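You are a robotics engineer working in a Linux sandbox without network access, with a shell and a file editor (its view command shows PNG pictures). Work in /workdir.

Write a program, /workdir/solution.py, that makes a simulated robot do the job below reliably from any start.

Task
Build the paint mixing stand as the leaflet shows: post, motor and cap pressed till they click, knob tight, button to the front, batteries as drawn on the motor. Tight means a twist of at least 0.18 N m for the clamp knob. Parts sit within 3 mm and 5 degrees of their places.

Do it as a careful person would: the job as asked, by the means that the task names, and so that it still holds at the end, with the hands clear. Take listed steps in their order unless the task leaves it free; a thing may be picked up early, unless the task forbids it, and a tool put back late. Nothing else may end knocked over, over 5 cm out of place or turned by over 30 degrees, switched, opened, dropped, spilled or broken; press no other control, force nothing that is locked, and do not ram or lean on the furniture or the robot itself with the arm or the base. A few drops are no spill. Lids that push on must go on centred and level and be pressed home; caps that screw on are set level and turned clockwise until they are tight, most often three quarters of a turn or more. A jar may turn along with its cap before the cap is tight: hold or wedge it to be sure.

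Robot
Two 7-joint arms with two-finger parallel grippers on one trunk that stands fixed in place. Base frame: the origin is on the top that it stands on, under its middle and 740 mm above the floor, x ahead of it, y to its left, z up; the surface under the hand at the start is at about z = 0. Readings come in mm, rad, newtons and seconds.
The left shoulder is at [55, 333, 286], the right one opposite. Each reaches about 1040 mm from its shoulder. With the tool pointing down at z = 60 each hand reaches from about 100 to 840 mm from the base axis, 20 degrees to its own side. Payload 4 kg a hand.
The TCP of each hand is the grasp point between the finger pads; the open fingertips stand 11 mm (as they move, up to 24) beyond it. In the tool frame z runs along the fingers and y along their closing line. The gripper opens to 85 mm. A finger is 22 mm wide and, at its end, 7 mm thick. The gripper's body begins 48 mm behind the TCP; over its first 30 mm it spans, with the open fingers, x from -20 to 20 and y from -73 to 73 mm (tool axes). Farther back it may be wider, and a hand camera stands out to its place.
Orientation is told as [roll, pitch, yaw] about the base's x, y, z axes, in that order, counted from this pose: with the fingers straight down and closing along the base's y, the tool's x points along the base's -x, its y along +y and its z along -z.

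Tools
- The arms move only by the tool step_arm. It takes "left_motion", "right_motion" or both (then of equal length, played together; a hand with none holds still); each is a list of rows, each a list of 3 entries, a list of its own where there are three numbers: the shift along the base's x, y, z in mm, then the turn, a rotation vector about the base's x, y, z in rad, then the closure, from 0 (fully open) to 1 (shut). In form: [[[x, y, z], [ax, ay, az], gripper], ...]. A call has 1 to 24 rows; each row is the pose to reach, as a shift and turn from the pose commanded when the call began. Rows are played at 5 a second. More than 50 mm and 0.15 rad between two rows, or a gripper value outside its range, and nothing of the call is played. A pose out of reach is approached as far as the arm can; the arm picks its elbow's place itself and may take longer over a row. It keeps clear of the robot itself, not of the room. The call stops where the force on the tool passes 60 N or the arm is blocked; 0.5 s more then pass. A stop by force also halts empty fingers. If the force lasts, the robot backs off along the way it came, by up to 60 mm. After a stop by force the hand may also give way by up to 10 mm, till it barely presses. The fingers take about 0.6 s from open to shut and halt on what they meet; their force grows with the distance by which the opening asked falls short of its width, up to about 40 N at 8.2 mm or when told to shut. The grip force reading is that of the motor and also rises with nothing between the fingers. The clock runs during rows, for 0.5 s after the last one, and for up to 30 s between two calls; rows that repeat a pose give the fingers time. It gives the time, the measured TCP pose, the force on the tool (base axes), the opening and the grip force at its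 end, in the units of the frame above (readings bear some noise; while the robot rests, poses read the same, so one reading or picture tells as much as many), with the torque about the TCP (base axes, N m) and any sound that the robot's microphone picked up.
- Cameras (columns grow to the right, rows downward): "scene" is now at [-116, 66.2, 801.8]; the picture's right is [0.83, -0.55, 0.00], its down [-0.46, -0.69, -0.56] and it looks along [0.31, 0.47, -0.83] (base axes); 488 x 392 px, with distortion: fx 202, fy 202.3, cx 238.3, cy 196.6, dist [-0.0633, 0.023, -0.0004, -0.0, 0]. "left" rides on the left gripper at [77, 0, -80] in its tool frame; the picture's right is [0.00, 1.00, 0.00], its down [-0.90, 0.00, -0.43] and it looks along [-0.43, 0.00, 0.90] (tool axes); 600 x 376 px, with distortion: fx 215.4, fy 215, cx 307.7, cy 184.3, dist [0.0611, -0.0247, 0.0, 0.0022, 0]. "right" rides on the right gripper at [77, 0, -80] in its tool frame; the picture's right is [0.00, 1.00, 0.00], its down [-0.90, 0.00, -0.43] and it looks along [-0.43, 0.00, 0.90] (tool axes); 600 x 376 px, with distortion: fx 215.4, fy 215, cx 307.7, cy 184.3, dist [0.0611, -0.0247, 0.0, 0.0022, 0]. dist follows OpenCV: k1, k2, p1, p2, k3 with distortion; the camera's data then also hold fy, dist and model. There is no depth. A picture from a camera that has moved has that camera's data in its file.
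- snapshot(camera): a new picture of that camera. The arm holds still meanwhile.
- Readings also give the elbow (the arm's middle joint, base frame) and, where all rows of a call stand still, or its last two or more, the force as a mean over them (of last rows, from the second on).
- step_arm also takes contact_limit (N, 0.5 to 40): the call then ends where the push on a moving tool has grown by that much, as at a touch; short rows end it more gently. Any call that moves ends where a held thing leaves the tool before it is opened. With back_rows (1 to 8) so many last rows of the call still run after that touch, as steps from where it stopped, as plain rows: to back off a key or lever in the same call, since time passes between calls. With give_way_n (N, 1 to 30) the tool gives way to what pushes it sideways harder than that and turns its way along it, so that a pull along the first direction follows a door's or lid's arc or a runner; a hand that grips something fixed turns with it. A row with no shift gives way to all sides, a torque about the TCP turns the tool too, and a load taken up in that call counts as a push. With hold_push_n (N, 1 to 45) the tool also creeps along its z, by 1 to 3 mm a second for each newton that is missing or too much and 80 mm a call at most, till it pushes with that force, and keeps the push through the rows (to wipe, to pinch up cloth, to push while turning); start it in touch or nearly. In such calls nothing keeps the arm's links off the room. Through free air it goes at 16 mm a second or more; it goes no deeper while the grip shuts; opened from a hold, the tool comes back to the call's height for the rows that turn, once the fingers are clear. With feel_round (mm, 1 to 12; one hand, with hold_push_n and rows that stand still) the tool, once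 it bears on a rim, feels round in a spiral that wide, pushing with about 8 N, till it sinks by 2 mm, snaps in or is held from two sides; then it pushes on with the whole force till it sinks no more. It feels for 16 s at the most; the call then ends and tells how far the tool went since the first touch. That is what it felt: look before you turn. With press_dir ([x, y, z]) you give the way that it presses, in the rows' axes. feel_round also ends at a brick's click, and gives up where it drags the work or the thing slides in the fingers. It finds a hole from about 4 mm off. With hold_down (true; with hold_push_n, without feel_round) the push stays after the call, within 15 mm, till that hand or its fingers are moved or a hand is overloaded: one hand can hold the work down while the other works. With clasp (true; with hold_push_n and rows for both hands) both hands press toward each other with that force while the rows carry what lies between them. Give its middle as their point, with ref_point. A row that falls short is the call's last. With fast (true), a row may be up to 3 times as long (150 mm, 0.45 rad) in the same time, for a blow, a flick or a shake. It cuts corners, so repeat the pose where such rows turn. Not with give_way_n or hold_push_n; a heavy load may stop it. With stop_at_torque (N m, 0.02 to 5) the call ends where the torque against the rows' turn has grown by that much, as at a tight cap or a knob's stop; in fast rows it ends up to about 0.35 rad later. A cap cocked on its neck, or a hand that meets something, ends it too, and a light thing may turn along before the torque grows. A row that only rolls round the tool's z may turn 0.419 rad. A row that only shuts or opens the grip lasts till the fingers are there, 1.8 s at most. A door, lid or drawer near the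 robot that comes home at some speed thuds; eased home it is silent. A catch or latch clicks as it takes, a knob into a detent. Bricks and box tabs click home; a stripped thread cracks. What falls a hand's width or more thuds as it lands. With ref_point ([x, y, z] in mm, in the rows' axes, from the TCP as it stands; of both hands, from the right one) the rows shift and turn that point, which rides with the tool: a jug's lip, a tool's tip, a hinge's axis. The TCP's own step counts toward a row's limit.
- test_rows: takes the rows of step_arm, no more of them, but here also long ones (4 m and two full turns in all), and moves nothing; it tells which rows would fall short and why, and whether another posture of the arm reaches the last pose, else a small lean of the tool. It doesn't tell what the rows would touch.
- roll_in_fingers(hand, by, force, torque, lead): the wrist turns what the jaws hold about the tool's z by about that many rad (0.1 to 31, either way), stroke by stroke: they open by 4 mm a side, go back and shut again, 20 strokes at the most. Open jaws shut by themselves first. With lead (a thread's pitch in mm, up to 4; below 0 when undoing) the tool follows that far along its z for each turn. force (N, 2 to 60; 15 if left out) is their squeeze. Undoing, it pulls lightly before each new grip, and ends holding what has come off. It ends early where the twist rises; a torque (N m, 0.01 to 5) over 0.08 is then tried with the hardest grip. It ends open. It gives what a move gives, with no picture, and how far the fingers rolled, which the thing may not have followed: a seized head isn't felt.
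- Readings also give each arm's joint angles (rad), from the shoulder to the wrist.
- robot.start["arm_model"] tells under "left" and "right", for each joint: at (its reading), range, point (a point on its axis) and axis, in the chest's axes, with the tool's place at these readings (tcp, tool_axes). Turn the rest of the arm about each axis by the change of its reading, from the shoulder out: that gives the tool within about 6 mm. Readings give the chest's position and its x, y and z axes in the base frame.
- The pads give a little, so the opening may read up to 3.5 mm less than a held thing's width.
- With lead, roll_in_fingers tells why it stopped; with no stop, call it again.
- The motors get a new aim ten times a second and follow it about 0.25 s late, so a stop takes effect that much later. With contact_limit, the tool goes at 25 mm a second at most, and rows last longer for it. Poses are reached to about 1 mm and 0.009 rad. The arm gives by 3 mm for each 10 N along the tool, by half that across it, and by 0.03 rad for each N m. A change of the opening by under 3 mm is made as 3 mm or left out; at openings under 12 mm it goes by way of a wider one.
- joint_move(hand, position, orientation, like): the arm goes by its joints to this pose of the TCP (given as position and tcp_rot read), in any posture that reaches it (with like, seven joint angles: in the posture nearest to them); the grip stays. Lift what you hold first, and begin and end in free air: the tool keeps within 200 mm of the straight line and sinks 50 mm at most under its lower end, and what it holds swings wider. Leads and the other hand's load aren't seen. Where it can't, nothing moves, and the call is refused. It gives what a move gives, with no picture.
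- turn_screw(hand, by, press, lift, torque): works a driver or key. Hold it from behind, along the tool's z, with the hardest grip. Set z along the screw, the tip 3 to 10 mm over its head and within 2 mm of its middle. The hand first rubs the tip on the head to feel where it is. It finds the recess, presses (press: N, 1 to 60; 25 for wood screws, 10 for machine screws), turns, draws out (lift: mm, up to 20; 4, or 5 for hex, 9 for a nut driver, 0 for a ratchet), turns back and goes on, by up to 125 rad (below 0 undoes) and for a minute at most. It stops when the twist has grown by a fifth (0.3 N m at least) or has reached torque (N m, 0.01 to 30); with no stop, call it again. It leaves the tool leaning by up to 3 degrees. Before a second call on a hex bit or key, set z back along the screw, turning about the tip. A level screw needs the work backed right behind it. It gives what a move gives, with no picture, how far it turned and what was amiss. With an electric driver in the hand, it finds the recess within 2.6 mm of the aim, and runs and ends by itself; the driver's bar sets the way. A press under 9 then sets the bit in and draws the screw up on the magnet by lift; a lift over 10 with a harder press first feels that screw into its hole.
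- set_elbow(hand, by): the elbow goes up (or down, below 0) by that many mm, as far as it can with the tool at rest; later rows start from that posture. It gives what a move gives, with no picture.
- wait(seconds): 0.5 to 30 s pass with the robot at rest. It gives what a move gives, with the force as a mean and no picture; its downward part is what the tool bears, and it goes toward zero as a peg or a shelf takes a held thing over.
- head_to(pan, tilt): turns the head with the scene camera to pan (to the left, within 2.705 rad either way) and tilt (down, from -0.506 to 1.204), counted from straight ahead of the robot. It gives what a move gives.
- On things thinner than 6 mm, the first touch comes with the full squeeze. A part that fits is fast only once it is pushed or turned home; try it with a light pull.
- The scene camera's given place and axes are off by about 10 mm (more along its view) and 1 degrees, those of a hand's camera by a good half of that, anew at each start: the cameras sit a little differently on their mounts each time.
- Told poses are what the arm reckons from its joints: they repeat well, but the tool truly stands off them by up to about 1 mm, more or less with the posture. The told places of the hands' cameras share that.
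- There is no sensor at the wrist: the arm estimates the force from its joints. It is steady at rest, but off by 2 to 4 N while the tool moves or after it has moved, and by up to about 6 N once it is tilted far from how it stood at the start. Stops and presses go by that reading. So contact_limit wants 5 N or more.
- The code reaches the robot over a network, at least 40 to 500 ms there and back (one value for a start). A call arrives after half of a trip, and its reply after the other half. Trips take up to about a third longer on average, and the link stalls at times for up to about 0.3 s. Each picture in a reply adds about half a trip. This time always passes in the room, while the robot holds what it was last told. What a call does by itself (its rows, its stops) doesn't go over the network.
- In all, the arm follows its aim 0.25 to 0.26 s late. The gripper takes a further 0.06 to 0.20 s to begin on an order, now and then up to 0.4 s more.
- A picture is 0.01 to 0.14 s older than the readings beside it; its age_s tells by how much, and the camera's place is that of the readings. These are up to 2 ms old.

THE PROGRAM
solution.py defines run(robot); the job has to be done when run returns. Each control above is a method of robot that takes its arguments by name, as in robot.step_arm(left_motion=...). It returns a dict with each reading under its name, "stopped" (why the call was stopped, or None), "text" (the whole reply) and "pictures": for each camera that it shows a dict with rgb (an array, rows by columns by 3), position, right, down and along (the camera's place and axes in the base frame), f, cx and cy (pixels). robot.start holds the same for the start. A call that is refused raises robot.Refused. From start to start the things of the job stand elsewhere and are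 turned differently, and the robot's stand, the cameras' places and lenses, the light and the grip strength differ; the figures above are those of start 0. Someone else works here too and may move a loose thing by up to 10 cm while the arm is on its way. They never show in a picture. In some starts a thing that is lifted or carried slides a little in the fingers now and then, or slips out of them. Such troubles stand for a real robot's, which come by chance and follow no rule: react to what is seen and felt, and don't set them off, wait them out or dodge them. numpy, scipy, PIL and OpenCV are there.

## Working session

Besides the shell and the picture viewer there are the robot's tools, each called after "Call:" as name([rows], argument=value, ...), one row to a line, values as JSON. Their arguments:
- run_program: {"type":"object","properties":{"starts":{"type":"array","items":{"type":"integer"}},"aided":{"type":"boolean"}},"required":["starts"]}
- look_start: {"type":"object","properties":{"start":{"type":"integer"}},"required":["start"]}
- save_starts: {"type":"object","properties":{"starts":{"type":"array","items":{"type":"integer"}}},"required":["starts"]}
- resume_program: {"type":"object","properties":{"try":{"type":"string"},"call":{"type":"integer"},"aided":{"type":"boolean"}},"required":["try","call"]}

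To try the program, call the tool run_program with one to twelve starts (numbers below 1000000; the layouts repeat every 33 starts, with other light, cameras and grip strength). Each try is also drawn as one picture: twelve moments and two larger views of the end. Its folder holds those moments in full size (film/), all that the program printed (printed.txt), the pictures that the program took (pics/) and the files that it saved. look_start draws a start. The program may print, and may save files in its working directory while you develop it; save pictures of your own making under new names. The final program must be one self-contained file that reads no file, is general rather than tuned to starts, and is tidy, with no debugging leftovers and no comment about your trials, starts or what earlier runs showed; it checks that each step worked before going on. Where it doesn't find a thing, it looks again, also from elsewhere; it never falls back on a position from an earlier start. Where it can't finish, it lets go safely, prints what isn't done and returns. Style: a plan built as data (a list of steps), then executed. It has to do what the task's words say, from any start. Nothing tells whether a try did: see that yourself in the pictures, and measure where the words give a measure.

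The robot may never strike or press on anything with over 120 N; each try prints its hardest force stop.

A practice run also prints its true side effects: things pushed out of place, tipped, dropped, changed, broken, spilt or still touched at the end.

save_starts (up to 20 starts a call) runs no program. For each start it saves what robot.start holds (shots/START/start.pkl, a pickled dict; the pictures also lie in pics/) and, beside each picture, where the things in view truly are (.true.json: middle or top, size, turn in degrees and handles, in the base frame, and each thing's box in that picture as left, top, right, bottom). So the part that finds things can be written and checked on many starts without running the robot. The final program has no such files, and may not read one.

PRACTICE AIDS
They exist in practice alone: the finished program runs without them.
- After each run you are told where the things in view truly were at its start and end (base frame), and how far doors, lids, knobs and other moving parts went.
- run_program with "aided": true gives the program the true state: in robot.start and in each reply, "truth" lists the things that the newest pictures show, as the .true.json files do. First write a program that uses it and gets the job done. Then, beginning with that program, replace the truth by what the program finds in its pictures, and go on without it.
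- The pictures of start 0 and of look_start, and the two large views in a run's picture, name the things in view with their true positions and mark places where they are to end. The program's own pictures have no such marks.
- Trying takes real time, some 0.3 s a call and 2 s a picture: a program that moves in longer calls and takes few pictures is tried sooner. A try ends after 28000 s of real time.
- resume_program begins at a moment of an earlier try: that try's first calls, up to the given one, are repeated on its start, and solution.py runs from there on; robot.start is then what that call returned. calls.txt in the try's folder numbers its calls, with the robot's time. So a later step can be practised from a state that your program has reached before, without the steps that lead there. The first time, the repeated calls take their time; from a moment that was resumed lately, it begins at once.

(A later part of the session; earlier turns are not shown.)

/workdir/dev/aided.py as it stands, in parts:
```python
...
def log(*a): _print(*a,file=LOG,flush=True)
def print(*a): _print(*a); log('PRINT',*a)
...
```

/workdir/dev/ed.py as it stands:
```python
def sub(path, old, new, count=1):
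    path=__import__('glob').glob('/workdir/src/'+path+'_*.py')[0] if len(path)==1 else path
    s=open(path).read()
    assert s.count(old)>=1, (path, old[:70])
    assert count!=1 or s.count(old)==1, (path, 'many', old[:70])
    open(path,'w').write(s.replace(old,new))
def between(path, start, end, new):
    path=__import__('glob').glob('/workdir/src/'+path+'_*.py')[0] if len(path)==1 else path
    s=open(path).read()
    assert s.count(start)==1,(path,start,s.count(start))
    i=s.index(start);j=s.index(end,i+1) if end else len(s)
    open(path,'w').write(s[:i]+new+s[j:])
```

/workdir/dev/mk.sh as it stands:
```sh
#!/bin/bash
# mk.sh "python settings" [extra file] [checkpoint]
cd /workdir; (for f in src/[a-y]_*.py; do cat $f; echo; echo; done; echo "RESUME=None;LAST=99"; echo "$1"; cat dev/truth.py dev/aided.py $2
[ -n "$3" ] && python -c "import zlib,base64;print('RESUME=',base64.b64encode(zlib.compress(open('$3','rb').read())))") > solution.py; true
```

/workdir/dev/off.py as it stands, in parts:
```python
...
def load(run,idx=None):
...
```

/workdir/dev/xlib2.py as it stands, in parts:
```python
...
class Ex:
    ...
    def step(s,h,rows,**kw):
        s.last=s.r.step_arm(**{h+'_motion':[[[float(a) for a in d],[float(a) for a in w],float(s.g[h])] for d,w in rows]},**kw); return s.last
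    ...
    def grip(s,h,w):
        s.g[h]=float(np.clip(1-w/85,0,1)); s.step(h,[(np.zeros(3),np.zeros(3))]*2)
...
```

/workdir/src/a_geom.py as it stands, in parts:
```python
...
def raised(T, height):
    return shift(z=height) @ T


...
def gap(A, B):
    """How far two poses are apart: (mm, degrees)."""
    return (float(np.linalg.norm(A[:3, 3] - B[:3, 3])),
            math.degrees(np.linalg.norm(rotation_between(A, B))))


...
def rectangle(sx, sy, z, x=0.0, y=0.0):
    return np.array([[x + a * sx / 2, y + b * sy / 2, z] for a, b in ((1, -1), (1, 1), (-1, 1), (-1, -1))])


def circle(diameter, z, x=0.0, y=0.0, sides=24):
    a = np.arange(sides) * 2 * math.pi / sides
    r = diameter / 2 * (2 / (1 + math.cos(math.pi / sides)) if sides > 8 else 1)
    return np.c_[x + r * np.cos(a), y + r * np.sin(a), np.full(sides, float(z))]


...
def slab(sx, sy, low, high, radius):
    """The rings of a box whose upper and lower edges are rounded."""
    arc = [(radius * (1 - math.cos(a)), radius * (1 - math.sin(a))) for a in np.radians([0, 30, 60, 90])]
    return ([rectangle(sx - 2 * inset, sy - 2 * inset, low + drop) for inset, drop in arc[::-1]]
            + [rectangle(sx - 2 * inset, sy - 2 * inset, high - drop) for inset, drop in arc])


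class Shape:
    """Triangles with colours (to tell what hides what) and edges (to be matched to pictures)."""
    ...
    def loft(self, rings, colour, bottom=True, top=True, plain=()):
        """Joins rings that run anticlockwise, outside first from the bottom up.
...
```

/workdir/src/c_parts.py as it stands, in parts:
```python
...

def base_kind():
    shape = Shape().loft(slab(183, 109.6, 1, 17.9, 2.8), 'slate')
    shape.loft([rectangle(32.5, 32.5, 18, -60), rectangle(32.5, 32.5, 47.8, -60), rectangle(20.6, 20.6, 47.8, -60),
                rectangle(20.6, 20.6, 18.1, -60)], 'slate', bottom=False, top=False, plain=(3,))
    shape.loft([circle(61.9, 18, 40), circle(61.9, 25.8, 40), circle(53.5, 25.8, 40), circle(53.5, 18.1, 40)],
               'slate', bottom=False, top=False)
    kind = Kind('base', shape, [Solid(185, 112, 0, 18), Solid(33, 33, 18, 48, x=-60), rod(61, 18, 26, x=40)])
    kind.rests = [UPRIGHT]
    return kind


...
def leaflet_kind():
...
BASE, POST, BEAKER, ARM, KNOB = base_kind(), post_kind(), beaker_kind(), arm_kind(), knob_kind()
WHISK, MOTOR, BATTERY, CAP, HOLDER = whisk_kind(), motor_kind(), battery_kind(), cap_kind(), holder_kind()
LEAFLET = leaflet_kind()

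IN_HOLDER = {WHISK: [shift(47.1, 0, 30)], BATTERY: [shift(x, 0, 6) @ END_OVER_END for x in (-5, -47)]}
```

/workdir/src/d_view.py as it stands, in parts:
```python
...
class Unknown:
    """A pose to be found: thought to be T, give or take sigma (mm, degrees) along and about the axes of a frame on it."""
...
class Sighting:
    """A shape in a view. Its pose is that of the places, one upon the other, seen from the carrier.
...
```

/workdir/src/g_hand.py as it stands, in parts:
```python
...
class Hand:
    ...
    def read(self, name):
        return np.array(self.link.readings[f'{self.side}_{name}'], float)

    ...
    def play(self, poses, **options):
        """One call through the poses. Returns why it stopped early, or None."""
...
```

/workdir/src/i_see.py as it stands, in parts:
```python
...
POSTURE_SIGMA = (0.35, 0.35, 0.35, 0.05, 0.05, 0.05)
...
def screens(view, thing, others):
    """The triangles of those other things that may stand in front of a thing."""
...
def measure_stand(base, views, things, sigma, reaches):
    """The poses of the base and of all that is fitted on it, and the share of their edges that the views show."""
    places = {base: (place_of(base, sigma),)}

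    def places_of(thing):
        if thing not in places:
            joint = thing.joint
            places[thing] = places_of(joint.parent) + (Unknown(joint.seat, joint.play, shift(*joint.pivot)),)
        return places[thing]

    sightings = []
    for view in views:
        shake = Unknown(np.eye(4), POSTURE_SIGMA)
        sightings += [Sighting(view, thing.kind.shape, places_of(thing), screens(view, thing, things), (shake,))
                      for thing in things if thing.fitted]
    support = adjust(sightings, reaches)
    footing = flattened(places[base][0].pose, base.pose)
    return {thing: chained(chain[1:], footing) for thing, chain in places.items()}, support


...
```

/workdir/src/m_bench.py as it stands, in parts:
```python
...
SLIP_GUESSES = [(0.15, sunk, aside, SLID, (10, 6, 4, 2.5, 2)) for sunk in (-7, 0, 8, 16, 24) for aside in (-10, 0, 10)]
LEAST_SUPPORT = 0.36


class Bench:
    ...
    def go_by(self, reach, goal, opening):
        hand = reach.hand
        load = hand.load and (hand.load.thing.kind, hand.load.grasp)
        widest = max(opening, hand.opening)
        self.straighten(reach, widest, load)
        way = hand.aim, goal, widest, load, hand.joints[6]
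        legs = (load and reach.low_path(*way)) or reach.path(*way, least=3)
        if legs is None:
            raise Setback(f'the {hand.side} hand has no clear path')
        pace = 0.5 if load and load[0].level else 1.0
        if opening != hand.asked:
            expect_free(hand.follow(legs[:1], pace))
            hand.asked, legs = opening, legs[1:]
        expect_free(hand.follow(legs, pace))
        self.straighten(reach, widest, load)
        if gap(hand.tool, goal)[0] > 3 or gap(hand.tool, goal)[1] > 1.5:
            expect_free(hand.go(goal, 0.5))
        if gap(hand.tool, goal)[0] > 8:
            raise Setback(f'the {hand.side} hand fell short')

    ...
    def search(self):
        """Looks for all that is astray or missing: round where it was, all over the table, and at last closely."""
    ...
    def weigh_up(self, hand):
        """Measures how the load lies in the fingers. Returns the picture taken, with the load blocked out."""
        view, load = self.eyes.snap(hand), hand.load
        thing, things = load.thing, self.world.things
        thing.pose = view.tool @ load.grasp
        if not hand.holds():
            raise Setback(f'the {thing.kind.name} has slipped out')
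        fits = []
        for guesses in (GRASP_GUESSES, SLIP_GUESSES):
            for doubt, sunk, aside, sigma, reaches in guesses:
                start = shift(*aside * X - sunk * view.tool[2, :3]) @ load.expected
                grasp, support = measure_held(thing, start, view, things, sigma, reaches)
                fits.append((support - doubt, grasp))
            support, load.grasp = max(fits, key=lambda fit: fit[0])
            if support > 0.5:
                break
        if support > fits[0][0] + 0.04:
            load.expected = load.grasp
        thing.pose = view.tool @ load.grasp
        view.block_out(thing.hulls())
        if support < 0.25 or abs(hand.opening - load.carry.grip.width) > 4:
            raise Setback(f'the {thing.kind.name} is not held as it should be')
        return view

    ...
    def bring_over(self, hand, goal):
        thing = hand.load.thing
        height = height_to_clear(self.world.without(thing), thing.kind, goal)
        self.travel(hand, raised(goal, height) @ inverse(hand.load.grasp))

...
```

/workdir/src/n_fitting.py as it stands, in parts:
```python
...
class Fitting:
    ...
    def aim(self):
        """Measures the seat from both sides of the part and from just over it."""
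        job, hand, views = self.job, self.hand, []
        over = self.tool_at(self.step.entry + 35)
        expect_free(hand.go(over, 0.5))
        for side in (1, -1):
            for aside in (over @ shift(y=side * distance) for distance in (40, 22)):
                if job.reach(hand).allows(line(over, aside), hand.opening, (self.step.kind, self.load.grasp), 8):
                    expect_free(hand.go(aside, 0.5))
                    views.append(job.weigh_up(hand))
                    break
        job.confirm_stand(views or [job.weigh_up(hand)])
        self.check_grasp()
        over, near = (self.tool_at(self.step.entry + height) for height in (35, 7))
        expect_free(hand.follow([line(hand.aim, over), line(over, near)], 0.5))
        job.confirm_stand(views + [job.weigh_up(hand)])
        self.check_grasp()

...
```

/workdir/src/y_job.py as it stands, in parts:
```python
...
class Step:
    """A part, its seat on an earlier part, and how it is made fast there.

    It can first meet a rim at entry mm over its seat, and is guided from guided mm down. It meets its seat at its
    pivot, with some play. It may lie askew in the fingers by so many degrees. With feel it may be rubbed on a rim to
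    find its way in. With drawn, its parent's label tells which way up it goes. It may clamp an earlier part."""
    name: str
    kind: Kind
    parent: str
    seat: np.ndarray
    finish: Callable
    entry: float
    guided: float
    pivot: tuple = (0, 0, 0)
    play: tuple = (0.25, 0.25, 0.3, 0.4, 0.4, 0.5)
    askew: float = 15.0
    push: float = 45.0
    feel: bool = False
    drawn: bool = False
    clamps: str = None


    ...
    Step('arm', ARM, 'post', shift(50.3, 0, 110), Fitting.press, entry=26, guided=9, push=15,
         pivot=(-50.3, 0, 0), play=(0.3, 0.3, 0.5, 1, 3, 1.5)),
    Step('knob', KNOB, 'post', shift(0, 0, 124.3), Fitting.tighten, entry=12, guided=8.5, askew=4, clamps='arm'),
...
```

```bash
cd /workdir && python - <<'E'
exec(open('dev/ed.py').read())
sub('c', '''def base_kind():
    shape = Shape().loft(slab(183, 109.6, 1, 17.9, 2.8), 'slate')
    shape.loft([rectangle(32.5, 32.5, 18, -60), rectangle(32.5, 32.5, 47.8, -60), rectangle(20.6, 20.6, 47.8, -60),
                rectangle(20.6, 20.6, 18.1, -60)], 'slate', bottom=False, top=False, plain=(3,))
    shape.loft([circle(61.9, 18, 40), circle(61.9, 25.8, 40), circle(53.5, 25.8, 40), circle(53.5, 18.1, 40)],
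               'slate', bottom=False, top=False)
''', '''def base_plate():
    """The base without its ring, whose faint edges would be taken for those of a beaker in it."""
    socket = [rectangle(side, side, z, -60) for side, z in ((32.5, 18), (32.5, 47.8), (20.6, 47.8), (20.6, 18.1))]
    return Shape().loft(slab(183, 109.6, 1, 17.9, 2.8), 'slate').loft(socket, 'slate', bottom=False, top=False, plain=(3,))


def base_kind():
    ring = [circle(diameter, z, 40) for diameter, z in ((61.9, 18), (61.9, 25.8), (53.5, 25.8), (53.5, 18.1))]
    shape = base_plate().loft(ring, 'slate', bottom=False, top=False)
''')
sub('c', "LEAFLET = leaflet_kind()\n", "LEAFLET, BASE_PLATE = leaflet_kind(), base_plate()\n")
sub('i', '''    sightings = []
    for view in views:
        shake = Unknown(np.eye(4), POSTURE_SIGMA)
        sightings += [Sighting(view, thing.kind.shape, places_of(thing), screens(view, thing, things), (shake,))
                      for thing in things if thing.fitted]
''', '''    shapes, sightings = {thing: thing.kind.shape for thing in things if thing.fitted}, []
    if any(thing.kind is BEAKER for thing in shapes):
        shapes[base] = BASE_PLATE
    for view in views:
        shake = Unknown(np.eye(4), POSTURE_SIGMA)
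        sightings += [Sighting(view, shape, places_of(thing), screens(view, thing, things), (shake,))
                      for thing, shape in shapes.items()]
''')
sub('n', "for distance in (40, 22)):", "for distance in self.step.peeks):")
sub('y', '''    pivot, with some play. It may lie askew in the fingers by so many degrees. With feel it may be rubbed on a rim to
    find its way in. With drawn, its parent's label tells which way up it goes. It may clamp an earlier part."""''',
'''    pivot, with some play. It may lie askew in the fingers by so many degrees. The camera sees past it from the peeks,
    in mm to the side. With feel it may be rubbed on a rim to find its way in. With drawn, its parent's label tells
    which way up it goes. It may clamp an earlier part."""''')
sub('y', "    push: float = 45.0\n", "    peeks: tuple = (40, 22)\n    push: float = 45.0\n")
sub('y', "pivot=(-50.3, 0, 0), play=(0.3, 0.3, 0.5, 1, 3, 1.5)),", "pivot=(-50.3, 0, 0), play=(0.3, 0.3, 0.5, 1, 3, 1.5), peeks=(62, 40, 22)),")
E
python dev/u3.py '025' pass arm,beaker; awk '/CHECKPOINT motor/{p=1} /CHECKPOINT left/{p=0} p' runs/025_start60/log.txt | grep -v "^#" | cut -c1-220 | head -70
```

```text
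beaker 6 mean [ 0.42  0.85 -0.18  0.68] sd [0.55 0.24 0.32 0.04] worst 025_start62[-0.73  0.41] 025_start60[1.01 1.04] 025_start61[0.8  0.89]
arm 6 mean [0.1  0.37 0.13 0.76] sd [0.18 0.53 0.15 0.06] worst 025_start59[0.18 1.32] 025_start62[ 0.23 -0.4 ] 025_start54[-0.22  0.06]
CHECKPOINT motor 229 cpu 54
PLAN motor  l16/16:2.9 r54/45:2.4 l0/0:3.3 22s
  [60] SEE motor [317.  428.4  19.9] y-63.5 l99.2 0.78/110 0.78/110 TRUE [317.0, 429.0, 19.0] -64.0 99 -8.0
  [61] SEE motor [317.2 427.9  19.9] y-63.5 l99.2 0.78/151 0.78/151 TRUE [317.0, 429.0, 19.0] -64.0 99 -8.0
  [62] HELD motor [317.8 427.5  49.6] y-62.1 l98.9 0.85 0.85 0.84 0.85 0.85 slid [0.9 0.7 1.1] [-0.2 -0.3 -1.2] TRUE [317.0, 428.0, 49.0] -62.0 99 22.0
  [63] HELD motor [335.  415.2  49.7] y29.9 l99.3 0.85 0.85 0.84 0.85 0.85 slid [0.9 0.6 1.2] [-0.2 -0.3 -1.1] TRUE [335.0, 416.0, 49.0] 30.0 99 22.0
  [64] SEE motor [335.  415.7  19.9] y29.7 l99.2 0.83/108 0.83/108 TRUE [335.0, 416.0, 19.0] 30.0 99 -8.0
PLAN motor  r54/45:2.4 l0/0:3.3 13s
  [65] SEE motor [335.2 415.8  19.9] y29.6 l99.2 0.86/84 0.86/84 TRUE [335.0, 416.0, 19.0] 30.0 99 -8.0
  [66] SEE motor [334.9 416.2  19.9] y29.5 l99.2 0.79/109 0.79/109 TRUE [335.0, 416.0, 19.0] 30.0 99 -8.0
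  [67] HELD motor [334.9 415.6  49.7] y29.7 l98.9 0.75 0.74 0.72 0.75 0.76 slid [-0.2  0.1 -0.5] [-0.1 -0.4 -0.4] TRUE [335.0, 416.0, 49.0] 30.0 99 22.0
  [68] HELD motor [254.3 -64.6  74.9] y-120.8 l0.4 0.25 0.59 0.59 0.25 0.30 slid [ 3.1 -0.   4.4] [ 0.1 -0.1  0.2] TRUE [254.0, -65.0, 75.0] -121.0 0 24.0
  [69] SEE motor [254.7 -64.5  51. ] y-120.7 l0.0 0.69/84 0.69/84 TRUE [254.0, -64.0, 51.0] -120.0 0 0.0
PLAN motor  l0/0:3.3 0s
  [70] SEE motor [254.4 -65.2  51. ] y-119.7 l0.0 0.88/71 0.88/71 TRUE [254.0, -64.0, 51.0] -120.0 0 0.0
  [71] SEE motor [254.3 -65.4  51. ] y-120.2 l0.0 0.85/115 0.85/113 TRUE [254.0, -64.0, 51.0] -120.0 0 0.0
  [72] HELD motor [258.  -68.7  60.4] y-120.2 l1.1 0.29 0.35 0.36 0.31 0.42 2nd 0.87 slid [ 5.3  0.6 20.6] [-0.8 -1.3 -0. ] TRUE [257.0, -67.0, 60.0] -120.0 1 9.0
PRINT motor: a move was stopped: stopped in row 6 (left hand): the held thing left the tool; the commanded pose is now the measured one
WORLD base [295.9 225.9  24. ] y-89.8 l0.0 | leaflet [572.9 240.  131.3] y-89.2 l0.0 | holder [337.9  40.8  74. ] y-89.9 l0.0 | arm [295.3 235.3 138.6] y-90.1 l0.1 | beaker [296.  186.7  57. ] y-89.8 l0.0 | post [295.5 2
PLAN motor  0s
PLAN motor  0s
PLAN motor  0s
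PRINT motor: there is no way to bring the motor to its place
WORLD base [295.9 225.9  24. ] y-89.8 l0.0 | leaflet [572.9 240.  131.3] y-89.2 l0.0 | holder [337.9  40.8  74. ] y-89.9 l0.0 | arm [295.3 235.3 138.6] y-90.1 l0.1 | beaker [296.  186.7  57. ] y-89.8 l0.0 | post [295.5 2
PLAN motor  0s
PLAN motor  0s
PLAN motor  0s
PRINT motor: there is no way to bring the motor to its place
WORLD base [295.9 225.9  24. ] y-89.8 l0.0 | leaflet [572.9 240.  131.3] y-89.2 l0.0 | holder [337.9  40.8  74. ] y-89.9 l0.0 | arm [295.3 235.3 138.6] y-90.1 l0.1 | beaker [296.  186.7  57. ] y-89.8 l0.0 | post [295.5 2
PLAN motor  l14/8:1.7 l48/45:2.5 l0/0:3.3 21s
  [139] SEE motor [ 335.3 -147.5   19.9] y171.1 l99.2 0.55/96 0.40/96 2nd 0.58/96 TRUE [333.0, -146.0, 32.0] 171.0 102 3.0
  [140] SEE motor [ 335.3 -149.2   19.9] y171.0 l99.2 0.47/123 0.48/126 2nd 0.47/126 TRUE [333.0, -146.0, 32.0] 171.0 102 3.0
  [141] HELD motor [ 336.8 -143.8   59.1] y171.8 l105.5 0.42 0.35 0.35 0.48 0.67 slid [ 5.7  1.1 -3.9] [ 0.3  6.4 -0.8] TRUE [336.0, -146.0, 62.0] 172.0 102 33.0
  [142] HELD motor [395.1 374.3  47.4] y0.2 l92.8 0.68 0.63 0.57 0.68 0.68 slid [ 5.7  1.2 -3.9] [ 0.4  6.4 -0.8] TRUE [395.0, 376.0, 51.0] 0.0 89 32.0
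  [143] SEE motor [394.6 377.7  17.3] y-1.0 l93.0 0.75/101 0.76/101 TRUE [395.0, 379.0, 18.0] -1.0 95 -6.0
PLAN motor  l48/45:2.5 l0/0:3.3 13s
  [144] SEE motor [394.8 385.1  17.3] y-0.1 l93.0 0.49/76 0.70/81 TRUE [395.0, 379.0, 18.0] -1.0 95 -6.0
  [145] SEE motor [394.2 385.8  17.3] y-0.7 l93.0 0.57/92 0.56/104 2nd 0.64/90 TRUE [395.0, 379.0, 18.0] -1.0 95 -6.0
  [146] HELD motor [394.7 382.4  46.4] y-0.4 l94.4 0.73 0.79 0.57 0.72 0.71 slid [-0.7  0.2  4.4] [ 0.  -1.6 -0.5] TRUE [395.0, 379.0, 48.0] 0.0 95 24.0
  [147] HELD motor [445.3 -45.6  79.7] y149.9 l1.4 0.59 0.55 0.68 0.59 0.59 slid [-2.3 -0.2  5. ] [-0.1 -0.2 -0.2] TRUE [445.0, -47.0, 74.0] 150.0 3 22.0
  [148] SEE motor [443.2 -47.7  51. ] y149.9 l0.0 0.74/69 0.75/69 TRUE [445.0, -47.0, 51.0] 150.0 0 0.0
PLAN motor  l0/0:3.3 0s
  [149] SEE motor [443.6 -47.4  51. ] y149.9 l0.0 0.82/71 0.82/71 TRUE [445.0, -47.0, 51.0] 150.0 0 0.0
  [150] SEE motor [443.3 -47.3  51. ] y150.0 l0.0 0.83/105 0.82/105 TRUE [445.0, -47.0, 51.0] 150.0 0 0.0
  [151] HELD motor [442.7 -47.1  81.5] y150.8 l0.4 0.83 0.81 0.40 0.83 0.84 slid [ 0.6  0.4 -0.4] [ 0.  -0.4 -0.5] TRUE [444.0, -46.0, 81.0] 150.0 0 30.0
  [152] HELD motor [294.8 146.  252.3] y-90.7 l0.5 0.52 0.89 0.89 0.52 0.64 slid [0.3 0.4 5.6] [-0.1 -0.2 -0. ] TRUE [294.0, 146.0, 252.0] -91.0 0 201.0
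  [153] HELD motor [295.6 226.1 252.5] y-90.2 l0.4 0.90 0.90 0.42 0.90 0.91 slid [0.1 0.6 5.9] [ 0. -0. -0.] TRUE [294.0, 226.0, 253.0] -90.0 0 202.0
  [153] STAND 2 0.74 base [0.9 0.3 0.2] l0.0/0 arm [ 0.9 -0.3  0.1] l0.7/0 post [0.7 0.1 0.2] l0.2/0
  [154] HELD motor [295.4 185.5 230.2] y-89.8 l0.4 0.88 0.87 0.41 0.88 0.87 slid [0.1 0.5 5.8] [-0.1 -0.  -0. ] TRUE [294.0, 185.0, 231.0] -90.0 0 180.0
  [154] STAND 3 0.75 base [0.7 0.4 0.1] l0.0/0 arm [ 0.8 -0.1  0.2] l0.9/0 post [0.6 0.2 0.1] l0.2/0
  hold_on motor proud 1.1 off [ 0.1 -0.6]
  enter motor proud 1.1 off [ 0.1 -0.6]
  hold_on motor proud 0.9 off [ 0.2 -0.6]
  hold_on motor proud -0.3 off [-0.5 -0.4]
  [155] SITS motor 0.87/79 [-0.   0.1  0. ] [ 0.1 -0.2  0.1] TRUE [294.0, 185.0, 194.0] -90.0 0 143.0
```

```bash
cd /workdir && cat > dev/u4.py <<'E'
import glob,re,sys,numpy as np
for f in sorted(glob.glob(f'runs/{sys.argv[1]}_start*/log.txt')):
    cur=None;out=[]
    def flush(end):
        global cur
        if cur and (max(cur[1])>4 or 'left the tool' in end or 'slipped' in end): out.append(f"{cur[0]}{[round(x) for x in cur[1]]}{'->'+end[:40] if end else ''}")
        cur=None
    for l in open(f):
        m=re.search(r'HELD (\w+) .*slid \[([^\]]*)\]',l)
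        if m:
            v=np.array(m[2].split(),float)
            if not cur: cur=(m[1],[])
            cur[1].append(np.linalg.norm(v))
        elif l.startswith('PRINT'): flush(l.split(':',1)[-1].strip().replace('a move was stopped: stopped in ','').replace('(left hand): the held thing ','').replace('(right hand): the held thing ',''))
        elif l.startswith(('PLAN','CHECK')): flush('')
    if out: print(f[5:16],*out)
E
python dev/u4.py '0[12][013459]'; grep "^WORLD" runs/025_start60/log.txt | tail -3 | grep -o "motor [^|]*"; awk '/CHECKPOINT motor/{p=1} p' runs/025_start60/log.txt | grep -A8 "\[72\] HELD" | cut -c1-200
```

```text
020_start15 arm[0, 4, 4, 4]
020_start2/ battery[0, 1, 6, 1]
020_start9/ motor[2, 2, 6, 5] battery[1, 1, 3, 6]
021_start12 battery[6, 6, 6, 6]
021_start33 arm[1, 5, 2, 2] battery[0]->row 4 left the tool; the commanded pose 
021_start39 beaker[1, 4, 7, 4]
021_start40 post[1, 5, 6, 6] motor[1]->row 1 left the tool; the commanded pose  motor[5]->the motor is not held as it should be motor[7]->the motor is not where it was motor[0, 7, 7, 7] battery[1]->row 1 left the tool; the commanded pose  battery[1, 1, 6, 6]
021_start41 arm[1, 2, 1, 1, 1, 1, 1, 11, 11, 11]->the arm is not in its seat
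023_start45 motor[0, 2, 2, 1, 5, 5, 5]
023_start47 beaker[1, 6, 7, 6] arm[22]->row 1 left the tool; the commanded pose 
023_start50 beaker[1, 1, 1, 5]
024_start51 beaker[6]->row 8 left the tool; the commanded pose  arm[1, 6, 6, 6, 6, 6, 6]->the arm is not in its seat arm[6]
024_start52 beaker[1, 5, 6, 6] motor[1, 7]
024_start53 whisk[0, 4, 5, 5] motor[29]->row 16 left the tool; the commanded pose motor[0, 7, 7, 7]
024_start54 beaker[1, 1]->the beaker has slipped out
024_start55 battery[0, 3, 6, 3] cap[1]->row 12 left the tool; the commanded pose
024_start57 battery[0, 6, 6, 6]
024_start58 motor[2, 9, 9, 10]
025_start54 arm[0, 8, 8, 8]
025_start56 battery[0, 1, 6, 6]
025_start59 beaker[1, 4, 4, 4] arm[1, 1, 6, 6, 6, 6, 6, 6]->the arm stays 7.4 mm over its seat arm[9] arm[0, 3, 3, 3, 3, 3, 3, 8, 8, 8]->the arm has slipped out
025_start60 motor[1, 5] motor[21]->row 6 left the tool; the commanded pose  motor[7, 7] motor[4, 6] motor[1, 6, 6, 6]
025_start62 battery[6, 0, 1, 1]
motor [ 333.3 -146.    19.9] y169.6 l99.2 
motor [ 337.1 -146.8   19.9] y167.7 l99.2 
motor [ 335.1 -146.1   19.9] y172.3 l99.2 
  [72] HELD motor [258.  -68.7  60.4] y-120.2 l1.1 0.29 0.35 0.36 0.31 0.42 2nd 0.87 slid [ 5.3  0.6 20.6] [-0.8 -1.3 -0. ] TRUE [257.0, -67.0, 60.0] -120.0 1 9.0
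#279 t794 step_ l 17  [254.  -65.1 290.1] [ -0.1   0.5 149.9] F [1.6 1.7 0.4] w 22.1 0.1 stopped in row 6 (left hand): the held thing left the tool; the commanded pose is now the measured one
#280 t796 step_ l 3  [254. -65. 290.] [ -0.2   0.4 149.9] F [ 0.8  0.5 -1. ] w 22.1 0.1
PRINT motor: a move was stopped: stopped in row 6 (left hand): the held thing left the tool; the commanded pose is now the measured one
#281 t797 step_ l 3  [254.  -65.  290.1] [ -0.2   0.4 149.9] F [ 1.   0.6 -0.8] w 22.1 0.1
#282 t798 step_ l 2  [254. -65. 290.] [ -0.2   0.4 149.9] F [ 0.9  0.5 -1. ] w 55.9 0.0
#283 t799 step_ l 3  [252.8 -64.8 333.1] [  0.3   0.2 149.9] F [1.6 0.5 0.1] w 85.2 0.0
#285 t803 step_ l 14  [319.4  38.6 303.3] [  -0.1  -28.  -119.8] F [ 1.4  0.2 -0.2] w 85.2 0.1
#287 t807 step_ l 16  [246.6 -24.4 278.9] [  1.4 -10.6 134.2] F [ 1.6  1.7 -1.8] w 85.2 0.1
```

```bash
cd /workdir && python - <<'E'
exec(open('dev/ed.py').read())
sub('m', "LEAST_SUPPORT = 0.36\n", "LEAST_SUPPORT, LONGEST_SLIDE = 0.36, 15.0\n")
sub('m', '''        if support < 0.25 or abs(hand.opening - load.carry.grip.width) > 4:
''', '''        grip = load.carry.grip
        if support < 0.25 or abs(hand.opening - grip.width) > 4 or gap(load.grasp @ grip.tool, np.eye(4))[0] > LONGEST_SLIDE:
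''')
sub('m', '''        load = hand.load
        self.bring_over(hand, goal)
''', '''        load = hand.load
        away, askew = gap(hand.tool @ load.grasp, raised(goal, 10))
        if away > 12 or askew > 15:
            self.bring_over(hand, goal)
''')
E
grep -n "def gap" -A4 src/a_geom.py; grep -n "arm \[" runs/023_start47/log.txt | grep HELD | head -3 | cut -c1-250; grep -h "HELD motor" runs/024_start53/log.txt | head -3 | cut -c1-250; grep -A3 "HELD motor.*slid \[.* 2[0-9]\.[0-9]\]" runs/024_start53/log.txt | cut -c1-220
```

```text
66:def gap(A, B):
67-    """How far two poses are apart: (mm, degrees)."""
68-    return (float(np.linalg.norm(A[:3, 3] - B[:3, 3])),
69-            math.degrees(np.linalg.norm(rotation_between(A, B))))
70-
122:  [36] HELD arm [137.2 204.5  18.8] y-129.8 l6.8 0.19 0.21 0.22 0.18 0.42 2nd 0.45 slid [ 2.3  0.2 21.8] [-0.3 -6.9 -1.8] TRUE [137.0, 203.0, 10.0] -129.0 0 0.0
144:  [47] HELD arm [138.1 203.1  41.2] y-128.6 l0.3 0.75 0.66 0.46 0.75 0.75 slid [ 0.3  0.3 -0.7] [-0.2  0.3  0.1] TRUE [137.0, 203.0, 40.0] -129.0 0 30.0
148:  [48] HELD arm [335.3 134.4 199.4] y-90.3 l0.1 0.79 0.78 0.50 0.79 0.79 slid [ 0.3  0.1 -0.8] [-0.2  0.4  0.1] TRUE [334.0, 134.0, 199.0] -90.0 0 188.0
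  [57] HELD motor [206.1 463.1  54.2] y-89.5 l0.7 0.18 0.37 0.33 0.21 0.47 2nd 0.87 slid [16.1 -0.1 24. ] [-0.3 -0.7 -1.7] TRUE [205.0, 463.0, 55.0] -89.0 1 4.0
  [68] HELD motor [349.6 598.9  49.7] y54.7 l87.2 0.81 0.53 0.41 0.78 0.70 slid [0.4 0.2 0.6] [-0.2  0.2 -0.4] TRUE [349.0, 598.0, 50.0] 59.0 87 27.0
  [69] HELD motor [334.7 516.6  81.4] y-60.2 l0.9 0.85 0.85 0.80 0.86 0.88 slid [0.4 0.1 0.2] [-0.3 -0.4 -0.2] TRUE [335.0, 516.0, 81.0] -60.0 2 29.0
```

```bash
cd /workdir && dev/mk.sh "" && python -c "
import os;os.chdir('/tmp');exec(open('/workdir/solution.py').read());print('loaded')"
```

```text
loaded
```

Call:
run_program(starts=[59,60,63,64,65,66,67,68], aided=true)

```text
start 59: the program ran to its end; ended at 888 s after 343 calls; force stops 0; side effects: none; picture: runs/026_start59/film.png
truly, at the start (base frame, mm): green mixing beaker middle [227.0, -40.0, 39.0], turned -8.0 degrees; mixer arm middle [116.0, 201.0, 10.0], turned -16.0 degrees; long whisk middle [331.0, -152.0, 101.0], turned -103.0 degrees; red-tipped battery middle [126.0, -20.0, 25.0], turned 140.0 degrees; red-tipped battery middle [342.0, -101.0, 31.0], turned -103.0 degrees; square post middle [386.0, 322.0, 14.0], turned 115.0 degrees; clamp knob middle [264.0, 304.0, 10.0], turned -79.0 degrees; mixer motor middle [204.0, 290.0, 51.0], turned -115.0 degrees; battery cap middle [220.0, -139.0, 12.0], turned 95.0 degrees; mixer leaflet middle [566.0, 129.0, 133.0], turned -90.0 degrees; spinner leaflet middle [569.0, -440.0, 133.0], turned -90.0 degrees; orange spinner arm middle [335.0, -240.0, 13.0], turned 0.0 degrees; blue spinner arm middle [335.0, -305.0, 13.0], turned 0.0 degrees; mixer stand base middle [295.0, 124.0, 24.0], turned -90.0 degrees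; whisk holder middle [341.0, -106.0, 74.0], turned -103.0 degrees; spinner base middle [310.0, -440.0, 40.0], turned -90.0 degrees
truly, at the end (base frame, mm): green mixing beaker middle [295.0, 85.0, 57.0], turned 13.0 degrees; mixer arm middle [295.0, 135.0, 138.0], turned -91.0 degrees; square post middle [295.0, 185.0, 86.0], turned -90.0 degrees; clamp knob middle [295.0, 185.0, 152.0], turned -87.0 degrees; mixer motor middle [293.0, 85.0, 194.0], turned -91.0 degrees; battery cap middle [294.0, 85.0, 249.0], turned 89.0 degrees; square canvas middle [345.0, -665.0, 43.0], turned -90.0 degrees; canvas rest middle [345.0, -665.0, 18.0], turned -90.0 degrees; slotted hub middle [200.0, -525.0, 15.0], turned -90.0 degrees; spinner base middle [310.0, -440.0, 40.0], turned -90.0 degrees; spinner leaflet middle [569.0, -440.0, 133.0], turned -90.0 degrees; thumb nut middle [185.0, -440.0, 7.0], turned -90.0 degrees
cap: the cap has been moved
The paint mixing stand is built.

start 60: the program ran to its end; ended at 1128 s after 443 calls; force stops 0; side effects: none; picture: runs/026_start60/film.png
truly, at the start (base frame, mm): green mixing beaker middle [417.0, 17.0, 39.0], turned -99.0 degrees; mixer arm middle [92.0, 118.0, 10.0], turned 116.0 degrees; long whisk middle [338.0, -6.0, 101.0], turned -90.0 degrees; red-tipped battery middle [266.0, 14.0, 25.0], turned -103.0 degrees; red-tipped battery middle [338.0, 46.0, 31.0], turned -90.0 degrees; square post middle [425.0, 412.0, 14.0], turned 86.0 degrees; clamp knob middle [198.0, 391.0, 10.0], turned -123.0 degrees; mixer motor middle [317.0, 429.0, 19.0], turned -64.0 degrees; battery cap middle [198.0, 73.0, 12.0], turned -77.0 degrees; whisk holder middle [338.0, 41.0, 74.0],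 turned -90.0 degrees; mixer leaflet middle [573.0, 239.0, 133.0], turned -89.0 degrees; orange spinner arm middle [335.0, -140.0, 13.0], turned 0.0 degrees; mixer stand base middle [295.0, 224.0, 24.0], turned -90.0 degrees; blue spinner arm middle [335.0, -205.0, 13.0], turned 0.0 degrees; canvas peg middle [185.0, -140.0, 15.0], turned -90.0 degrees; canvas peg middle [185.0, -195.0, 15.0], turned -90.0 degrees
truly, at the end (base frame, mm): green mixing beaker middle [295.0, 186.0, 57.0], turned -83.0 degrees; mixer arm middle [295.0, 235.0, 138.0], turned -91.0 degrees; square post middle [295.0, 285.0, 86.0], turned -90.0 degrees; clamp knob middle [295.0, 285.0, 152.0], turned -121.0 degrees; mixer motor middle [293.0, 185.0, 194.0], turned -91.0 degrees; battery cap middle [294.0, 185.0, 249.0], turned -91.0 degrees; square canvas middle [345.0, -565.0, 43.0], turned -90.0 degrees; canvas rest middle [345.0, -565.0, 18.0], turned -90.0 degrees; slotted hub middle [200.0, -425.0, 15.0], turned -90.0 degrees
post: a move was stopped: stopped in row 5 (left hand): the held thing left the tool; the commanded pose is now the measured one
motor: the motor is not held as it should be
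motor: a move was stopped: stopped in row 1 (right hand): the held thing left the tool; the commanded pose is now the measured one
The paint mixing stand is built.

start 63: the program ran to its end; ended at 890 s after 348 calls; force stops 0; side effects: none; picture: runs/026_start63/film.png
truly, at the start (base frame, mm): green mixing beaker middle [133.0, 27.0, 39.0], turned 140.0 degrees; mixer arm middle [95.0, 189.0, 10.0], turned -175.0 degrees; long whisk middle [317.0, -157.0, 101.0], turned -81.0 degrees; red-tipped battery middle [425.0, 298.0, 25.0], turned 38.0 degrees; red-tipped battery middle [308.0, -106.0, 31.0], turned -81.0 degrees; square post middle [361.0, 308.0, 68.0], turned -111.0 degrees; clamp knob middle [328.0, 383.0, 10.0], turned -96.0 degrees; mixer motor middle [268.0, 269.0, 19.0], turned -131.0 degrees; battery cap middle [220.0, -107.0, 12.0], turned -78.0 degrees; whisk holder middle [309.0, -111.0, 74.0], turned -81.0 degrees; mixer leaflet middle [571.0, 171.0, 133.0], turned -88.0 degrees; orange spinner arm middle [335.0, -240.0, 13.0], turned 0.0 degrees; blue spinner arm middle [335.0, -305.0, 13.0], turned 0.0 degrees; mixer stand base middle [295.0, 124.0, 24.0], turned -90.0 degrees; spinner leaflet middle [569.0, -440.0, 133.0], turned -90.0 degrees; canvas peg middle [185.0, -240.0, 15.0], turned -90.0 degrees
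truly, at the end (base frame, mm): green mixing beaker middle [294.0, 86.0, 57.0], turned 129.0 degrees; mixer arm middle [295.0, 135.0, 138.0], turned -90.0 degrees; long whisk middle [295.0, 86.0, 101.0], turned -51.0 degrees; square post middle [295.0, 185.0, 86.0], turned 180.0 degrees; clamp knob middle [295.0, 185.0, 152.0], turned -149.0 degrees; mixer motor middle [294.0, 85.0, 194.0], turned -91.0 degrees; battery cap middle [295.0, 85.0, 249.0], turned -90.0 degrees; square canvas middle [345.0, -665.0, 43.0], turned -90.0 degrees; canvas rest middle [345.0, -665.0, 18.0], turned -90.0 degrees; slotted hub middle [200.0, -525.0, 15.0], turned -90.0 degrees; spinner base middle [310.0, -440.0, 40.0], turned -90.0 degrees; spinner leaflet middle [569.0, -440.0, 133.0], turned -90.0 degrees; thumb nut middle [185.0, -440.0, 7.0], turned -90.0 degrees
The paint mixing stand is built.

start 64: the program ran to its end; ended at 1011 s after 357 calls; force stops 0; side effects: none; picture: runs/026_start64/film.png
truly, at the start (base frame, mm): green mixing beaker middle [180.0, 267.0, 39.0], turned -106.0 degrees; mixer arm middle [117.0, 543.0, 10.0], turned 133.0 degrees; long whisk middle [293.0, 192.0, 101.0], turned -105.0 degrees; red-tipped battery middle [384.0, 288.0, 25.0], turned -47.0 degrees; red-tipped battery middle [306.0, 242.0, 31.0], turned -105.0 degrees; square post middle [382.0, 661.0, 14.0], turned -98.0 degrees; clamp knob middle [242.0, 657.0, 10.0], turned 22.0 degrees; mixer motor middle [274.0, 562.0, 51.0], turned -91.0 degrees; battery cap middle [177.0, 144.0, 12.0], turned -64.0 degrees; mixer leaflet middle [579.0, 388.0, 133.0], turned -88.0 degrees; orange spinner arm middle [335.0, 60.0, 13.0], turned 0.0 degrees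; blue spinner arm middle [335.0, -5.0, 13.0], turned 0.0 degrees; mixer stand base middle [295.0, 424.0, 24.0], turned -90.0 degrees; whisk holder middle [305.0, 238.0, 74.0], turned -105.0 degrees; spinner leaflet middle [569.0, -140.0, 133.0], turned -90.0 degrees; canvas peg middle [185.0, 60.0, 15.0], turned -90.0 degrees
truly, at the end (base frame, mm): green mixing beaker middle [296.0, 384.0, 57.0], turned -116.0 degrees; mixer arm middle [295.0, 435.0, 138.0], turned -90.0 degrees; long whisk middle [295.0, 386.0, 101.0], turned -58.0 degrees; square post middle [295.0, 485.0, 86.0], turned -90.0 degrees; clamp knob middle [295.0, 485.0, 152.0], turned -9.0 degrees; mixer motor middle [294.0, 385.0, 194.0], turned -90.0 degrees; battery cap middle [295.0, 385.0, 249.0], turned -90.0 degrees; square canvas middle [345.0, -365.0, 43.0], turned -90.0 degrees; canvas rest middle [345.0, -365.0, 18.0], turned -90.0 degrees
arm: the arm has been moved
The paint mixing stand is built.

start 65: the program ran to its end; ended at 900 s after 376 calls; force stops 0; side effects: none; picture: runs/026_start65/film.png
truly, at the start (base frame, mm): green mixing beaker middle [51.0, 188.0, 39.0], turned -27.0 degrees; mixer arm middle [140.0, 458.0, 10.0], turned 47.0 degrees; long whisk middle [275.0, 81.0, 101.0], turned -93.0 degrees; red-tipped battery middle [186.0, 262.0, 25.0], turned 8.0 degrees; red-tipped battery middle [278.0, 133.0, 31.0], turned -93.0 degrees; square post middle [401.0, 484.0, 68.0], turned -90.0 degrees; clamp knob middle [329.0, 536.0, 10.0], turned 15.0 degrees; mixer motor middle [267.0, 479.0, 19.0], turned 164.0 degrees; battery cap middle [119.0, 66.0, 12.0], turned 173.0 degrees; mixer leaflet middle [576.0, 379.0, 133.0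], turned -89.0 degrees; orange spinner arm middle [335.0, -40.0, 13.0], turned 0.0 degrees; whisk holder middle [277.0, 128.0, 74.0], turned -93.0 degrees; blue spinner arm middle [335.0, -105.0, 13.0], turned 0.0 degrees; canvas peg middle [185.0, -40.0, 15.0], turned -90.0 degrees; canvas peg middle [185.0, -95.0, 15.0], turned -90.0 degrees; spinner leaflet middle [569.0, -240.0, 133.0], turned -90.0 degrees
truly, at the end (base frame, mm): green mixing beaker middle [295.0, 285.0, 57.0], turned -77.0 degrees; mixer arm middle [295.0, 335.0, 138.0], turned -91.0 degrees; square post middle [295.0, 385.0, 86.0], turned -90.0 degrees; clamp knob middle [295.0, 385.0, 152.0], turned -19.0 degrees; mixer motor middle [293.0, 285.0, 194.0], turned -91.0 degrees; battery cap middle [294.0, 285.0, 249.0], turned -91.0 degrees; square canvas middle [345.0, -465.0, 43.0], turned -90.0 degrees; canvas rest middle [345.0, -465.0, 18.0], turned -90.0 degrees
The paint mixing stand is built.

start 66: the program ran to its end; ended at 962 s after 388 calls; force stops 0; side effects: none; picture: runs/026_start66/film.png
truly, at the start (base frame, mm): green mixing beaker middle [149.0, 617.0, 39.0], turned 14.0 degrees; mixer arm middle [89.0, 434.0, 10.0], turned -165.0 degrees; long whisk middle [378.0, 159.0, 101.0], turned -86.0 degrees; red-tipped battery middle [157.0, 247.0, 25.0], turned -3.0 degrees; red-tipped battery middle [375.0, 211.0, 31.0], turned -86.0 degrees; square post middle [384.0, 611.0, 68.0], turned -93.0 degrees; clamp knob middle [358.0, 666.0, 10.0], turned -85.0 degrees; mixer motor middle [272.0, 593.0, 19.0], turned 44.0 degrees; battery cap middle [229.0, 142.0, 12.0], turned -164.0 degrees; orange spinner arm middle [335.0, 60.0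, 13.0], turned 0.0 degrees; blue spinner arm middle [335.0, -5.0, 13.0], turned 0.0 degrees; whisk holder middle [375.0, 206.0, 74.0], turned -86.0 degrees; spinner leaflet middle [569.0, -140.0, 133.0], turned -90.0 degrees; spinner base middle [310.0, -140.0, 40.0], turned -90.0 degrees; canvas peg middle [185.0, 60.0, 15.0], turned -90.0 degrees; canvas peg middle [185.0, 5.0, 15.0], turned -90.0 degrees
truly, at the end (base frame, mm): green mixing beaker middle [296.0, 386.0, 57.0], turned -41.0 degrees; mixer arm middle [294.0, 435.0, 138.0], turned -91.0 degrees; square post middle [295.0, 485.0, 86.0], turned -90.0 degrees; clamp knob middle [295.0, 485.0, 152.0], turned -103.0 degrees; mixer motor middle [293.0, 385.0, 194.0], turned -90.0 degrees; battery cap middle [294.0, 385.0, 249.0], turned -90.0 degrees; square canvas middle [345.0, -365.0, 43.0], turned -90.0 degrees; canvas rest middle [345.0, -365.0, 18.0], turned -90.0 degrees
The paint mixing stand is built.

start 67: the program ran to its end; ended at 906 s after 365 calls; force stops 0; side effects: none; picture: runs/026_start67/film.png
truly, at the start (base frame, mm): green mixing beaker middle [119.0, -166.0, 39.0], turned -75.0 degrees; mixer arm middle [168.0, 220.0, 10.0], turned 103.0 degrees; long whisk middle [369.0, -117.0, 101.0], turned -103.0 degrees; red-tipped battery middle [213.0, 9.0, 25.0], turned -68.0 degrees; red-tipped battery middle [381.0, -67.0, 31.0], turned -103.0 degrees; square post middle [389.0, 273.0, 68.0], turned -64.0 degrees; clamp knob middle [313.0, 354.0, 10.0], turned -98.0 degrees; mixer motor middle [287.0, 283.0, 19.0], turned -33.0 degrees; battery cap middle [233.0, -60.0, 12.0], turned 40.0 degrees; mixer leaflet middle [554.0, 115.0, 133.0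], turned -94.0 degrees; whisk holder middle [379.0, -71.0, 74.0], turned -103.0 degrees; mixer stand base middle [295.0, 124.0, 24.0], turned -90.0 degrees; orange spinner arm middle [335.0, -240.0, 13.0], turned 0.0 degrees; blue spinner arm middle [335.0, -305.0, 13.0], turned 0.0 degrees; canvas peg middle [185.0, -240.0, 15.0], turned -90.0 degrees; canvas peg middle [185.0, -295.0, 15.0], turned -90.0 degrees
truly, at the end (base frame, mm): green mixing beaker middle [296.0, 85.0, 57.0], turned -34.0 degrees; mixer arm middle [295.0, 135.0, 138.0], turned -91.0 degrees; long whisk middle [295.0, 86.0, 101.0], turned -80.0 degrees; square post middle [295.0, 185.0, 86.0], turned -90.0 degrees; clamp knob middle [295.0, 185.0, 152.0], turned -157.0 degrees; mixer motor middle [294.0, 85.0, 194.0], turned -90.0 degrees; battery cap middle [294.0, 85.0, 249.0], turned 90.0 degrees; square canvas middle [345.0, -665.0, 43.0], turned -90.0 degrees; canvas rest middle [345.0, -665.0, 18.0], turned -90.0 degrees; slotted hub middle [200.0, -525.0, 15.0], turned -90.0 degrees; spinner base middle [310.0, -440.0, 40.0], turned -90.0 degrees; spinner leaflet middle [569.0, -440.0, 133.0], turned -90.0 degrees; thumb nut middle [185.0, -440.0, 7.0], turned -90.0 degrees
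cap: the cap has been moved
The paint mixing stand is built.

start 68: the program ran to its end; ended at 907 s after 323 calls; force stops 0; side effects: none; picture: runs/026_start68/film.png
truly, at the start (base frame, mm): green mixing beaker middle [188.0, -34.0, 39.0], turned -20.0 degrees; mixer arm middle [160.0, 193.0, 10.0], turned 100.0 degrees; long whisk middle [302.0, -115.0, 101.0], turned -91.0 degrees; red-tipped battery middle [366.0, -55.0, 25.0], turned 158.0 degrees; red-tipped battery middle [303.0, -63.0, 31.0], turned -91.0 degrees; square post middle [400.0, 345.0, 68.0], turned -122.0 degrees; clamp knob middle [280.0, 340.0, 10.0], turned -74.0 degrees; mixer motor middle [273.0, 275.0, 19.0], turned 95.0 degrees; battery cap middle [186.0, -151.0, 12.0], turned -70.0 degrees; mixer leaflet middle [544.0, 58.0, 133.0], turned -80.0 degrees; whisk holder middle [303.0, -68.0, 74.0], turned -91.0 degrees; orange spinner arm middle [335.0, -240.0, 13.0], turned 0.0 degrees; blue spinner arm middle [335.0, -305.0, 13.0], turned 0.0 degrees; mixer stand base middle [295.0, 124.0, 24.0], turned -90.0 degrees; spinner leaflet middle [569.0, -440.0, 133.0], turned -90.0 degrees; canvas peg middle [185.0, -240.0, 15.0], turned -90.0 degrees
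truly, at the end (base frame, mm): green mixing beaker middle [295.0, 84.0, 57.0], turned -2.0 degrees; mixer arm middle [293.0, 134.0, 138.0], turned -91.0 degrees; long whisk middle [293.0, 85.0, 101.0], turned -100.0 degrees; square post middle [294.0, 185.0, 86.0], turned 180.0 degrees; clamp knob middle [294.0, 185.0, 152.0], turned -86.0 degrees; mixer motor middle [291.0, 85.0, 194.0], turned -92.0 degrees; battery cap middle [292.0, 85.0, 249.0], turned -92.0 degrees; square canvas middle [345.0, -665.0, 43.0], turned -90.0 degrees; canvas rest middle [345.0, -665.0, 18.0], turned -90.0 degrees; slotted hub middle [200.0, -525.0, 15.0], turned -90.0 degrees; spinner base middle [310.0, -440.0, 40.0], turned -90.0 degrees; spinner leaflet middle [569.0, -440.0, 133.0], turned -90.0 degrees; thumb nut middle [185.0, -440.0, 7.0], turned -90.0 degrees
The paint mixing stand is built.
```

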